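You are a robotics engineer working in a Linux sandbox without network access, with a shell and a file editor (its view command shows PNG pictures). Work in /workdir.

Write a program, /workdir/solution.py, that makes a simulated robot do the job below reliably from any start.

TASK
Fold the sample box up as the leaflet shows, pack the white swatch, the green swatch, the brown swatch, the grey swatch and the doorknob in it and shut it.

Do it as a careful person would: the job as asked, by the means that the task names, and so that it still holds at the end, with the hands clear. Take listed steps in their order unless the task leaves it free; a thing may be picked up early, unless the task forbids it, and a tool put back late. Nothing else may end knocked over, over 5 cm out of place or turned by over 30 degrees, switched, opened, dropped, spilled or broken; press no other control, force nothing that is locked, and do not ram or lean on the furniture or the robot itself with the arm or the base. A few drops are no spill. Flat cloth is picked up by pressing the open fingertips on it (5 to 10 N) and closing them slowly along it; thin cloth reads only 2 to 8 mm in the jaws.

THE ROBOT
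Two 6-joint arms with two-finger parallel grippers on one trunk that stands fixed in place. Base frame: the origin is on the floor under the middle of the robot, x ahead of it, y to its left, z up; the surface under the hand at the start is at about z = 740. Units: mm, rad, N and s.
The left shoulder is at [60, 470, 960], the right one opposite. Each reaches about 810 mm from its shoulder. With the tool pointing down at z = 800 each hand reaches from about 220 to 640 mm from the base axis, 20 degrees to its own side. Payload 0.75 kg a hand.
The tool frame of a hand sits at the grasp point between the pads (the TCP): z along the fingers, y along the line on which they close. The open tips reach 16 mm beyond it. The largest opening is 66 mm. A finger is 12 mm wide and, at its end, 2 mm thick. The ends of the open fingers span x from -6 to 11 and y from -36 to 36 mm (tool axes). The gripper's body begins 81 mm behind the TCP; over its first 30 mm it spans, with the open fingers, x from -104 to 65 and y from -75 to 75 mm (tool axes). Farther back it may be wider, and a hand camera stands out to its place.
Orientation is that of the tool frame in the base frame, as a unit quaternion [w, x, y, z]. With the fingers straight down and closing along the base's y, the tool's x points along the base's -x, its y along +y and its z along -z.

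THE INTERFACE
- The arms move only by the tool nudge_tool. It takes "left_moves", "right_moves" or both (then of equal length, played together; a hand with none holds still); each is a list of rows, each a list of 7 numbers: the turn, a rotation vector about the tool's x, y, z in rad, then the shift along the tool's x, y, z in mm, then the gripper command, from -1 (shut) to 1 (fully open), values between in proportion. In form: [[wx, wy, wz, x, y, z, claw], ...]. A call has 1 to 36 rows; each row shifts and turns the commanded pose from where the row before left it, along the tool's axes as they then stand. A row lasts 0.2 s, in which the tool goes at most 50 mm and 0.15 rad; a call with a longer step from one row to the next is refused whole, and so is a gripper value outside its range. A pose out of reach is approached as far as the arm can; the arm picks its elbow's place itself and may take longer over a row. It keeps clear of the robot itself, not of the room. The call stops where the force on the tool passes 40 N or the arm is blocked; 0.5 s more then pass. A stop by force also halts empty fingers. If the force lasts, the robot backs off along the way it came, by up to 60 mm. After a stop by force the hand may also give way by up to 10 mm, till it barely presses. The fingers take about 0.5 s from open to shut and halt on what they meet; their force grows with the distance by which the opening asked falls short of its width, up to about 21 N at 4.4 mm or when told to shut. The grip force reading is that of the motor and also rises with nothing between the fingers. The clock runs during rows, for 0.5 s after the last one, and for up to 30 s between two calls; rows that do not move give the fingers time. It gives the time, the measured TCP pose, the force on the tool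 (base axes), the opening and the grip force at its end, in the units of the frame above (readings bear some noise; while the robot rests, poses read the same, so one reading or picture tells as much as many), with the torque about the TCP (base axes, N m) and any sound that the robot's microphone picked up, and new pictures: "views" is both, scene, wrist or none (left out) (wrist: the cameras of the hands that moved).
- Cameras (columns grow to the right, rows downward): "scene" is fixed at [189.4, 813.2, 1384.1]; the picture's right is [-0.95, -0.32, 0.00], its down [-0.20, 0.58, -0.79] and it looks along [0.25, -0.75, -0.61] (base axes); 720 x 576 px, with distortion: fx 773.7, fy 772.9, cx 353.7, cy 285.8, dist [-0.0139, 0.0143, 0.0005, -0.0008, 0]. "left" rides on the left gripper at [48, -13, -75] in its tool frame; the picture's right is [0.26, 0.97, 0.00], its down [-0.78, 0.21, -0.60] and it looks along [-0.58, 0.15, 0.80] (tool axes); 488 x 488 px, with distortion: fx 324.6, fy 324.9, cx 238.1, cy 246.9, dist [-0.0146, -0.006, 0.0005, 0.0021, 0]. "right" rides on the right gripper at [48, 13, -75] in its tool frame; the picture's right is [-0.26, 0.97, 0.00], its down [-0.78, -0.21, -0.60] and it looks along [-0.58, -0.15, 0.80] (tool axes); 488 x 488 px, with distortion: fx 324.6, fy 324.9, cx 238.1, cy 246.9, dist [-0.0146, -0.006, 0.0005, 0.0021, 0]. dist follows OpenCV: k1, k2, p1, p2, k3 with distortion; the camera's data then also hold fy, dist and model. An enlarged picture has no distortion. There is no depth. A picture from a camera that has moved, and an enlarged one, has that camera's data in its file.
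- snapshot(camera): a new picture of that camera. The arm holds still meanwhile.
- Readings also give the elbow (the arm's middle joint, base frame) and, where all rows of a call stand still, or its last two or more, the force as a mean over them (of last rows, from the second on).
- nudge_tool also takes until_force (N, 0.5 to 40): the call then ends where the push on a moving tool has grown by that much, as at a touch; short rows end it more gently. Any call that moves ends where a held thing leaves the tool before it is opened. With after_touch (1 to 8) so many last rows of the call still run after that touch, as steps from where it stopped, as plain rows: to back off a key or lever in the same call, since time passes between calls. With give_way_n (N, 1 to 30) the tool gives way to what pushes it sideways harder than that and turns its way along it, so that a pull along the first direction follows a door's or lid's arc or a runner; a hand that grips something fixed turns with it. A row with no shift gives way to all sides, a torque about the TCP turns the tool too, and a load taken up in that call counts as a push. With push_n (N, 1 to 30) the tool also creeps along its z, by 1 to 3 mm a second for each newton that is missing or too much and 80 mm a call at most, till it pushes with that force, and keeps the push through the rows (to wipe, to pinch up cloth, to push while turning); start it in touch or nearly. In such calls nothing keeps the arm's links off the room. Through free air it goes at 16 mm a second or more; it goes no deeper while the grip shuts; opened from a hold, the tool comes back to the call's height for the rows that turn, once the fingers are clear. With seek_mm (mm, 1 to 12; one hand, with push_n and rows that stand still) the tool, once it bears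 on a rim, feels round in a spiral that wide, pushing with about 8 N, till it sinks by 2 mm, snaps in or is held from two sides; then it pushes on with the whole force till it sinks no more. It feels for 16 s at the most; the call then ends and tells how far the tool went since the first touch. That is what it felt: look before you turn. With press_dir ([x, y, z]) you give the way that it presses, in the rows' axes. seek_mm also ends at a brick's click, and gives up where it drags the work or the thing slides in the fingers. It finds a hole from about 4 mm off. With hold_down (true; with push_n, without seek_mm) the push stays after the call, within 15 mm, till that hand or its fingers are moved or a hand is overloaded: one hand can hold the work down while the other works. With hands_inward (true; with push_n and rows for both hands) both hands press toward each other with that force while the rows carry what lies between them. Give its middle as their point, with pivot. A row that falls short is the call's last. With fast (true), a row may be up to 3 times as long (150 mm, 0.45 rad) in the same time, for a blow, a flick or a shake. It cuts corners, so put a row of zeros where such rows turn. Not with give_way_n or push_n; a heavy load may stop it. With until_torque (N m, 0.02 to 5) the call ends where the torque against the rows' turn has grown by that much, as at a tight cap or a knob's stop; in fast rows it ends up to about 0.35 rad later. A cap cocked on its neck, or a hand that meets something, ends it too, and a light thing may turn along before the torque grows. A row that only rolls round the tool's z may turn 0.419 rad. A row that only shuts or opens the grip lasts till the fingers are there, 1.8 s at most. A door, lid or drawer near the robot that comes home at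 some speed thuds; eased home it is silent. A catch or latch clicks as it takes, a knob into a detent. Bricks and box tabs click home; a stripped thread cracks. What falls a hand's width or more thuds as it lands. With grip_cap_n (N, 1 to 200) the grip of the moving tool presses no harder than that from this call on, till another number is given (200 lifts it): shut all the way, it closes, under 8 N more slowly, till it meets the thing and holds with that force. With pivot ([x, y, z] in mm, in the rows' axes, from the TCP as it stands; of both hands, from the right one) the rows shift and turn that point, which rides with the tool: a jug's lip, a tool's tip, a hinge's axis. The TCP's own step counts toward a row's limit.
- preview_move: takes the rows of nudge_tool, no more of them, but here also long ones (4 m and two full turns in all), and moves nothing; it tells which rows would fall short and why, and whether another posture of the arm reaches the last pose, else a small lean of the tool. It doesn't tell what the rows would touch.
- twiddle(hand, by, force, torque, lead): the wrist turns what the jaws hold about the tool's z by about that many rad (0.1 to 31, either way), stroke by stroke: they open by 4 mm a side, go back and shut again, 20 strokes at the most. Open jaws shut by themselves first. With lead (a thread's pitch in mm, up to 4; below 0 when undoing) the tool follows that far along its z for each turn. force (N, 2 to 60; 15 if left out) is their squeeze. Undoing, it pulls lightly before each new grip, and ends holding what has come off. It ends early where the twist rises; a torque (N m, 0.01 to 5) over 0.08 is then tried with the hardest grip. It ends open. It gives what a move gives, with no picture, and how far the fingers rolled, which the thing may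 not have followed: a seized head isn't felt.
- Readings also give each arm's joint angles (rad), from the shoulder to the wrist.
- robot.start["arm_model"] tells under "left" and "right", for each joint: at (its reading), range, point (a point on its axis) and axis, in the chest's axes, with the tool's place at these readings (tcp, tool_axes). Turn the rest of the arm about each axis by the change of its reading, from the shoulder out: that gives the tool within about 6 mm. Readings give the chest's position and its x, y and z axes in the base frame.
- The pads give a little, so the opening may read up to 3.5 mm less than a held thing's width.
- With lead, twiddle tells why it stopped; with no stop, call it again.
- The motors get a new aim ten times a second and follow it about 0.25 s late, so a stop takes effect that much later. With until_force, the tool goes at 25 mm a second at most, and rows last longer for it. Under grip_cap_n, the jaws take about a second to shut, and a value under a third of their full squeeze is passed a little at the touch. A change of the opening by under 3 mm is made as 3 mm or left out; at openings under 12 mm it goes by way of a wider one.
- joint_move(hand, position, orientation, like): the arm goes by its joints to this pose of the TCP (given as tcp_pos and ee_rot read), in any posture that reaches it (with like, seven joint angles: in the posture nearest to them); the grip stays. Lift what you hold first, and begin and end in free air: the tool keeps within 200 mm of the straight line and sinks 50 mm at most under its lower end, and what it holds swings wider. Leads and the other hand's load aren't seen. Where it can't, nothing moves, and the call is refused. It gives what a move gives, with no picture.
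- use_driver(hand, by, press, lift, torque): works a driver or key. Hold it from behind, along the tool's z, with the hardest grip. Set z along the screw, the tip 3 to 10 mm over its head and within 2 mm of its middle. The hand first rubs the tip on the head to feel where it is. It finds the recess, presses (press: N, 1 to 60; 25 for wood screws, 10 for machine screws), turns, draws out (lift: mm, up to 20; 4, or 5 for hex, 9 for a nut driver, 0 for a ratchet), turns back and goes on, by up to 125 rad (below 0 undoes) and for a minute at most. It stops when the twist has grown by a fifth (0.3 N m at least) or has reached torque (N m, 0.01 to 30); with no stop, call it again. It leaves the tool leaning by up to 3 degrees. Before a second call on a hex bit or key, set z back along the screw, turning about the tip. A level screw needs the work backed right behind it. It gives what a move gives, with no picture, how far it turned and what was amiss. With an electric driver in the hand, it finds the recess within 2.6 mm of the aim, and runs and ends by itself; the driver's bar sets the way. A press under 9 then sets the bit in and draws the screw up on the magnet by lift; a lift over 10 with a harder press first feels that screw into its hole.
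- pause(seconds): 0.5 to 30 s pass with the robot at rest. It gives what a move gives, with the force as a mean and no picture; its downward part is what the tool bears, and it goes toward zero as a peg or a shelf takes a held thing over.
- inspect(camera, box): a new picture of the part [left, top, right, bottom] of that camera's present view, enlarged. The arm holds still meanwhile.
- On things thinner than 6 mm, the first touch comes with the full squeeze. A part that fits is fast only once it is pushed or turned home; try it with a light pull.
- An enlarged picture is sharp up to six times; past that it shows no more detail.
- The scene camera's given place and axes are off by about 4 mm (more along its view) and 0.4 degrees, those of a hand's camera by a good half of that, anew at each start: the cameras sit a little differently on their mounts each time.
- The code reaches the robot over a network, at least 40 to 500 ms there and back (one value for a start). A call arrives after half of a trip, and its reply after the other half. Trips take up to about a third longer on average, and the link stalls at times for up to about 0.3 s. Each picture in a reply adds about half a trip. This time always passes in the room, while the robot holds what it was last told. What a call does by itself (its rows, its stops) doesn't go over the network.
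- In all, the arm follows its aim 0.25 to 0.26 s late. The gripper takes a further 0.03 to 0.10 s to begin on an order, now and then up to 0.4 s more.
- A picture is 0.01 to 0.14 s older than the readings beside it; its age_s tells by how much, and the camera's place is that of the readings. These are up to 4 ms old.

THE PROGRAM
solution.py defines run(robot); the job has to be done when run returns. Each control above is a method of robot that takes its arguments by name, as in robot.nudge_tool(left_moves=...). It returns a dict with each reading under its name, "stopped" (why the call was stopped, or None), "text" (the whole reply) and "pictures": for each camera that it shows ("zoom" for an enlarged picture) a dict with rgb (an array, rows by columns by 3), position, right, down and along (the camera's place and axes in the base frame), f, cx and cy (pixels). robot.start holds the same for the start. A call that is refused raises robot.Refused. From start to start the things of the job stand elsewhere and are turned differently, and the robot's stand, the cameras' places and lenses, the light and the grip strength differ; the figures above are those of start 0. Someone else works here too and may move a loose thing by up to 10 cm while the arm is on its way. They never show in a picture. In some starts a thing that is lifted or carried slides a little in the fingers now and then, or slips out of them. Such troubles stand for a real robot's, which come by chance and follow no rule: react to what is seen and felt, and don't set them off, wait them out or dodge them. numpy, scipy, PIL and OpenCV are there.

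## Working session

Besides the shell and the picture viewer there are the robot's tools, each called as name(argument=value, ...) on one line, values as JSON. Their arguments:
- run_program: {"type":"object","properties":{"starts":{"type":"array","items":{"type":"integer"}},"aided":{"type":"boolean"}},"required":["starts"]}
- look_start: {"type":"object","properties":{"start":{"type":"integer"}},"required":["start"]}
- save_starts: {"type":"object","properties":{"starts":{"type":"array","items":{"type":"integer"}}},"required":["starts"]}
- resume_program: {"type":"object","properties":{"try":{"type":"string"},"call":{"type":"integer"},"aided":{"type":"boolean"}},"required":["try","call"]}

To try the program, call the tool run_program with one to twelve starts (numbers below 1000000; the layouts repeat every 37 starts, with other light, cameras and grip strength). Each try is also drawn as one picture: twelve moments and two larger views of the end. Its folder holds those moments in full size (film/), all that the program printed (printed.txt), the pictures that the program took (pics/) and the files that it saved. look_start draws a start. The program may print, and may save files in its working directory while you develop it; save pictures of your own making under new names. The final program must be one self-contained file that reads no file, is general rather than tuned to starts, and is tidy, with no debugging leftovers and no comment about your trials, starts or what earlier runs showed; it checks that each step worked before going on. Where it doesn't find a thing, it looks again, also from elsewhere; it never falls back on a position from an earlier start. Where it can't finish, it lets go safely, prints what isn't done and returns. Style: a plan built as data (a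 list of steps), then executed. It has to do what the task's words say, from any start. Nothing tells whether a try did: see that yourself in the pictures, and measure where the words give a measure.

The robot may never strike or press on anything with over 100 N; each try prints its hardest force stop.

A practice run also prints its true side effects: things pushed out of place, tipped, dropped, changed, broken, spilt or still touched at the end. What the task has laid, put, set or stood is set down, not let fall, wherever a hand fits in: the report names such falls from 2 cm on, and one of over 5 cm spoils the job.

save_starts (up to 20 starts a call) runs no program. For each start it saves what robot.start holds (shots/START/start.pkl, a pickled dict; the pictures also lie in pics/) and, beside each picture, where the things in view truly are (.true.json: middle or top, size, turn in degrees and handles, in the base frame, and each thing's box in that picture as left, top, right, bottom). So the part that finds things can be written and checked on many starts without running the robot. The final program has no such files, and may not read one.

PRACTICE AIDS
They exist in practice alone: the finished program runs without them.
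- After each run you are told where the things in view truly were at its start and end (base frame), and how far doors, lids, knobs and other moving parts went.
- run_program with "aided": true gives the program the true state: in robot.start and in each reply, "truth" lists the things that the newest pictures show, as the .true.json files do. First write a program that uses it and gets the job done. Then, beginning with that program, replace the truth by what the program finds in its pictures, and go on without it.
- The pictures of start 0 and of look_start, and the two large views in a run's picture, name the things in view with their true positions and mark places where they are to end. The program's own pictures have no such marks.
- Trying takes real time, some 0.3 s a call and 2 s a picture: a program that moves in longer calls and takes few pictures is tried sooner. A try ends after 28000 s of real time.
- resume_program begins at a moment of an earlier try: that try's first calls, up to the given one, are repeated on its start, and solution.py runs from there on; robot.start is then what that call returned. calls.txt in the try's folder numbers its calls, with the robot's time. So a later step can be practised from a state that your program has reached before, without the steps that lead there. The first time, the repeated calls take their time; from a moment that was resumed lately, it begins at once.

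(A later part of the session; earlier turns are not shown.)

View /tmp/a.png

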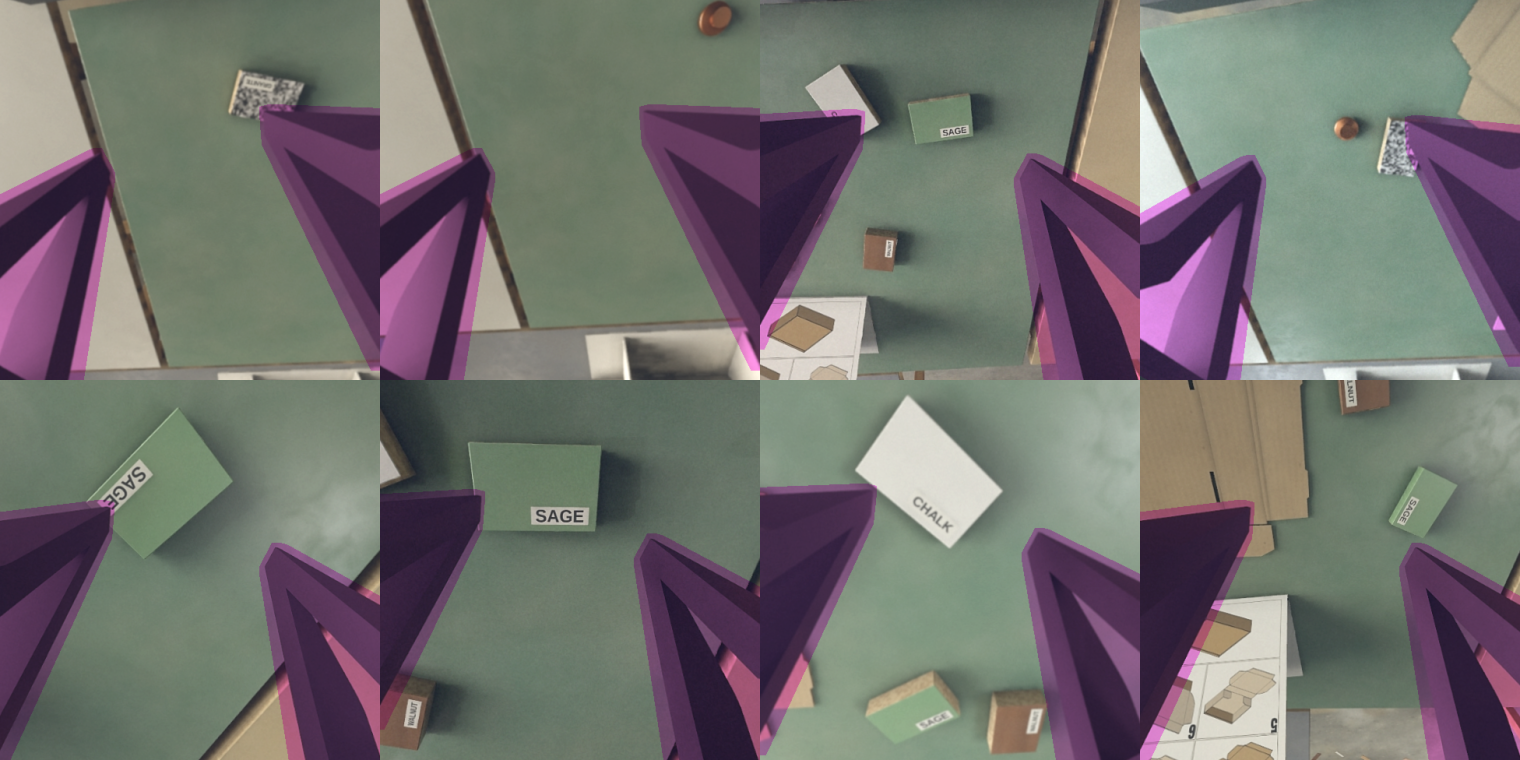

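```bash
cd /workdir && sed -n 68,109p rig.py | cut -c1-250; grep -n "def ear2" -A16 dev2.py | cut -c1-260; grep -h -A5 "crease top" runs/0[3-5]*/printed.txt | cut -c1-150 | head -24; grep -h -A4 "^ear" runs/038*/printed.txt runs/061*/printed.txt runs/060*/printed.txt | cut -c1-150 | head -30
```

```text
    def move(s,step=30,views=None,hold=1,free=False,opt={},**paths):
        paths={h:[w if isinstance(w,W) else W(w) for w in (p if isinstance(p,list) else [p])] for h,p in paths.items()}
        seq={h:[] for h in paths}; last={h:W(s.arm[h].goal(),s.arm[h].grip,s.arm[h].force) for h in paths}
        for k in range(max(map(len,paths.values()))):
            nxt={}; n=1
            for h,p in paths.items():
                w=p[min(k,len(p)-1)]; nxt[h]=W(last[h].T if w.T is None else w.T,last[h].grip if w.grip is None else w.grip,w.force); st=w.step or step
                d=delta(inv(last[h].T)@nxt[h].T); n=max(n,w.rows,int(np.ceil(max(np.linalg.norm(d[3:])/st,np.linalg.norm(d[:3])/min(.115,st*.01)))))
            for h in paths:
                A,B=last[h],nxt[h]
                seq[h]+=[W(lerp(A.T,B.T,t),A.grip+(B.grip-A.grip)*t,A.force+(B.force-A.force)*t) for t in np.arange(1,n+1)/n]
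            last=nxt
        rows={}
        for h in paths:
            a=s.arm[h]; rows[h]=[]; q=a.at
            for w in seq[h]+seq[h][-1:]*hold: q=a.motor(w.T,q); rows[h].append((q,w.grip,w.force))
        n=len(rows[h]); before={h:s.arm[h].q.copy() for h in paths}
        for h in paths:
            a=s.arm[h]; e=a.want-a.q; a.lead=np.clip(a.lead+np.where(np.abs(e)>.1*D,e,0)/(.04*D),-1,1)
        k=0
        while k<n:
            out={h:[] for h in paths}; idx=[]
            while k<n and len(idx)<=33:
                R={h:s.arm[h].row(*rows[h][k]) for h in paths}
                m=max(int(max(np.linalg.norm(x[:3])/.145,np.linalg.norm(x[3:6])/48))+1 for x in R.values()); idx+=[k]*m; k+=1
                for h,x in R.items():
                    P=[lerp(np.eye(4),small(np.array(x[:6])),t) for t in np.arange(m+1)/m]; out[h]+=[[*map(float,delta(inv(A)@B)),x[6]] for A,B in zip(P,P[1:])]
            still={h:a.q.copy() for h,a in s.arm.items() if h not in paths}
            r=s.take(s.robot.nudge_tool(**{h+'_moves':out[h] for h in paths},**({'views':views} if views and k>=n else {}),**opt))
            if r['stopped']:
                print('STOP',r['stopped'][:60]); k=min(idx[min(int(r['stopped'].split('row ')[1].split()[0]),len(idx))-1],n-1)
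                for h,a in s.arm.items():
                    sag,extra=servo(h,a.q); play=np.abs(a.play+extra)
                    a.cmd=fk(h,still[h] if h in still else np.clip(rows[h][max(k-1,0)][0],a.q+sag-play,a.q+sag+play)); a.want=a.q.copy(); a.lead[:]=0
                    a.P[:6,:6]+=np.diag([4.]*3+[.6*D]*3)**2
                    if h in still: s.take(s.robot.nudge_tool(**{h+'_moves':split(a.row(a.at,a.grip,a.force))}))
                    else: a.at=a.q.copy(); a.force=np.zeros(3)
                if 'left the tool' not in r['stopped']: s.r=r; return r
        for h in paths:
            if np.linalg.norm((s.arm[h].goal()-s.arm[h].true())[:3,3])>20: raise RuntimeError('short: %s %s'%(h,(s.arm[h].goal()-s.arm[h].true())[:3,3]))
            s.arm[h].learn(before[h],free)
        return r
77:def ear2(s,h,n,holdspots,upto=130,wait=5):
78-    side=PANELS[n][0]; a=s.arm[h]
79-    def path(sx,ths):
80-        H=frames(s.B,{side:89})[side]@HINGE[n]; o=np.sign(H[2,0]); P=[]
81-        for th in ths:
82-            E=H@pose(rx(th*D)); P.append(tip(aim(DOWN,E[:3,1]*sx),tf(E,[o*(106.5+13),42,0])))
83-        return P
84-    ths=np.linspace(0,upto,12)
85-    _,m,A,sx=s.best(h,[(0,[up(path(sx,[0])[0],60)]+path(sx,ths),sx) for sx in(1,-1)],s.claim[OTHER[h]],30); print('ear',n,m,sx)
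86-    if s.claim[OTHER[h]] is None: s.hold(OTHER[h],holdspots,np.vstack([A,s.body(h)]),16)
87-    s.travel(grip=.3,views='wrist',**{h:up(path(sx,[0])[0],60)}); s.sync(); P=path(sx,ths)
88-    s.move(step=15,free=True,**{h:P[0]}); s.move(hold=2,opt=dict(grip_cap_n=200),**{h:W(None,-1,rows=3)}); s.rep(' pinched',h)
89-    s.move(step=10,**{h:P[1:]}); s.rep(' turned',h); s.take(s.robot.pause(seconds=wait))
90-    back=path(sx,np.linspace(upto,82,5))
91-    s.move(step=12,views='wrist',**{h:back[1:]+[W(None,-.3,rows=3),W(up(back[-1],65),step=25)]}); s.sync(); s.rep(' set')
92-def front_lift(s,h,phi=72):
93-    def path(sx):
crease top (6, -8, 60, 99) (-15, 0, 1) reach 425 back 0.0
  48 d3: shut w59/60 up w56/58 al40 tip[-4.7  1.3] f[12. 27.] g6 th 47 set 11 [ 0. -1.] 12.0
  60 d5: shut w60/61 up w56/57 al43 tip[-5.4  1.4] f[14. 27.] g6 th 61 set 21 [0. 0.] 21.2
STOP stopped in row 25 (left hand): the force on the tool passed its limit at 40 N (the reading
  120 d7: shut w58/60 up w44/21 al46 tip[-7.8  5. ] f[-3.  3.] g11 th 77 set 32 [  2. -10.] 29.0
  120 d10: shut w57/59 up w17/23 al45 tip[-10.3   1.7] f[14. 19.] g0 th 120 set 62 [ 1. -3.] 57.5
--
crease top (14, -8, 60, 99) (-15, 0, 1) reach 391 back 0.0
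  48 d4: shut w60/61 up w57/59 al39 tip[-4.5  1.3] f[11. 26.] g6 th 47 set 12 [1. 0.] 13.0
  61 d4: shut w59/60 up w55/56 al44 tip[-5.7  1.6] f[12. 28.] g6 th 62 set 23 [ 0. -1.] 23.2
  72 d8: shut w58/60 up w52/54 al42 tip[-8.1  1.4] f[11. 27.] g6 th 73 set 33 [ 1. -1.] 32.1
  120 d12: shut w58/61 up w18/25 al44 tip[-11.1   1.2] f[10. 20.] g0 th 121 set 61 [ 1. -1.] 60.1
done box[402, 77, 742] y0 t0 I=1 T=60 nFE=75 fFE=75 nS=78 fS=79 fBE=74
ear far back ear (3, 63, 60, 99) (1, 0)
hold left (23, 31, 29, 16) [ 0. 20.  5.]
held [ 0. 22.  1.] w0 f[-1  2 14] box[399, -13, 741] y1 t0 F=89 T=90 nS=89 fS=89 nBE=75 fBE=74 nW=98 LF=68
 pinched [ 66. -98.  34.] w2 f[ 5  5 -1] box[399, -13, 741] y0 t0 fBE=73 F=89 T=90 nS=89 fS=89 fW=98 nBE=75
 turned [ 88. -46.  34.] w2 f[-7 -5  1] box[398, -13, 741] y0 t0 fBE=152 fS=89 F=89 T=90 nS=89 nBE=75 fW=98
--
ear near back ear (10, 47, -20, 99) (-1, 24)
 pinched [-66. -98.  32.] w2 f[2 3 4] box[398, -13, 741] y0 t0 nBE=74 F=89 T=90 nS=89 fS=89 nW=98 fBE=90
 turned [-79. -55.  34.] w5 f[ 1 -3 -2] box[398, -13, 741] y1 t0 nBE=140 nS=89 F=89 T=90 fS=89 fBE=90 nW=98
 set box[398, -13, 741] y1 t0 F=89 T=90 nBE=83 nS=89 fS=89 fBE=90 nW=98
== step 21 done, call 411
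--
ear far back ear (5, 63, 60, 99) (1, 12)
hold left (24, 31, 23, 15) [-0. 20.  5.]
held [-1. 20.  1.] w0 f[-2  5 16] box[400, -12, 741] y1 t0 F=89 T=90 nS=89 fS=89 nBE=75 fBE=74 nW=91 LF=68
 pinched [ 67. -98.  34.] w2 f[9 8 0] box[399, -12, 741] y1 t0 fBE=73 F=89 T=90 nS=89 fS=89 fW=88 nBE=75
 turned [ 88. -47.  33.] w2 f[-6 -4  3] box[399, -13, 741] y0 t0 fBE=154 fS=89 F=89 T=90 nS=89 nBE=75 fW=88
--
ear near back ear (10, 47, -14, 99) (-1, 24)
 pinched [-67. -98.  34.] w2 f[ 5  7 -1] box[399, -13, 741] y0 t0 nBE=74 F=89 T=90 nS=89 fS=91 fBE=91 nW=91
 turned [-81. -54.  35.] w4 f[-1 -3  0] box[399, -13, 741] y0 t0 nBE=141 nS=89 F=89 T=90 fS=91 fBE=91 nW=91
 set box[399, -13, 741] y0 t0 F=89 T=90 nBE=84 nS=91 fS=91 fBE=91 nW=91
== step 21 done, call 389
```

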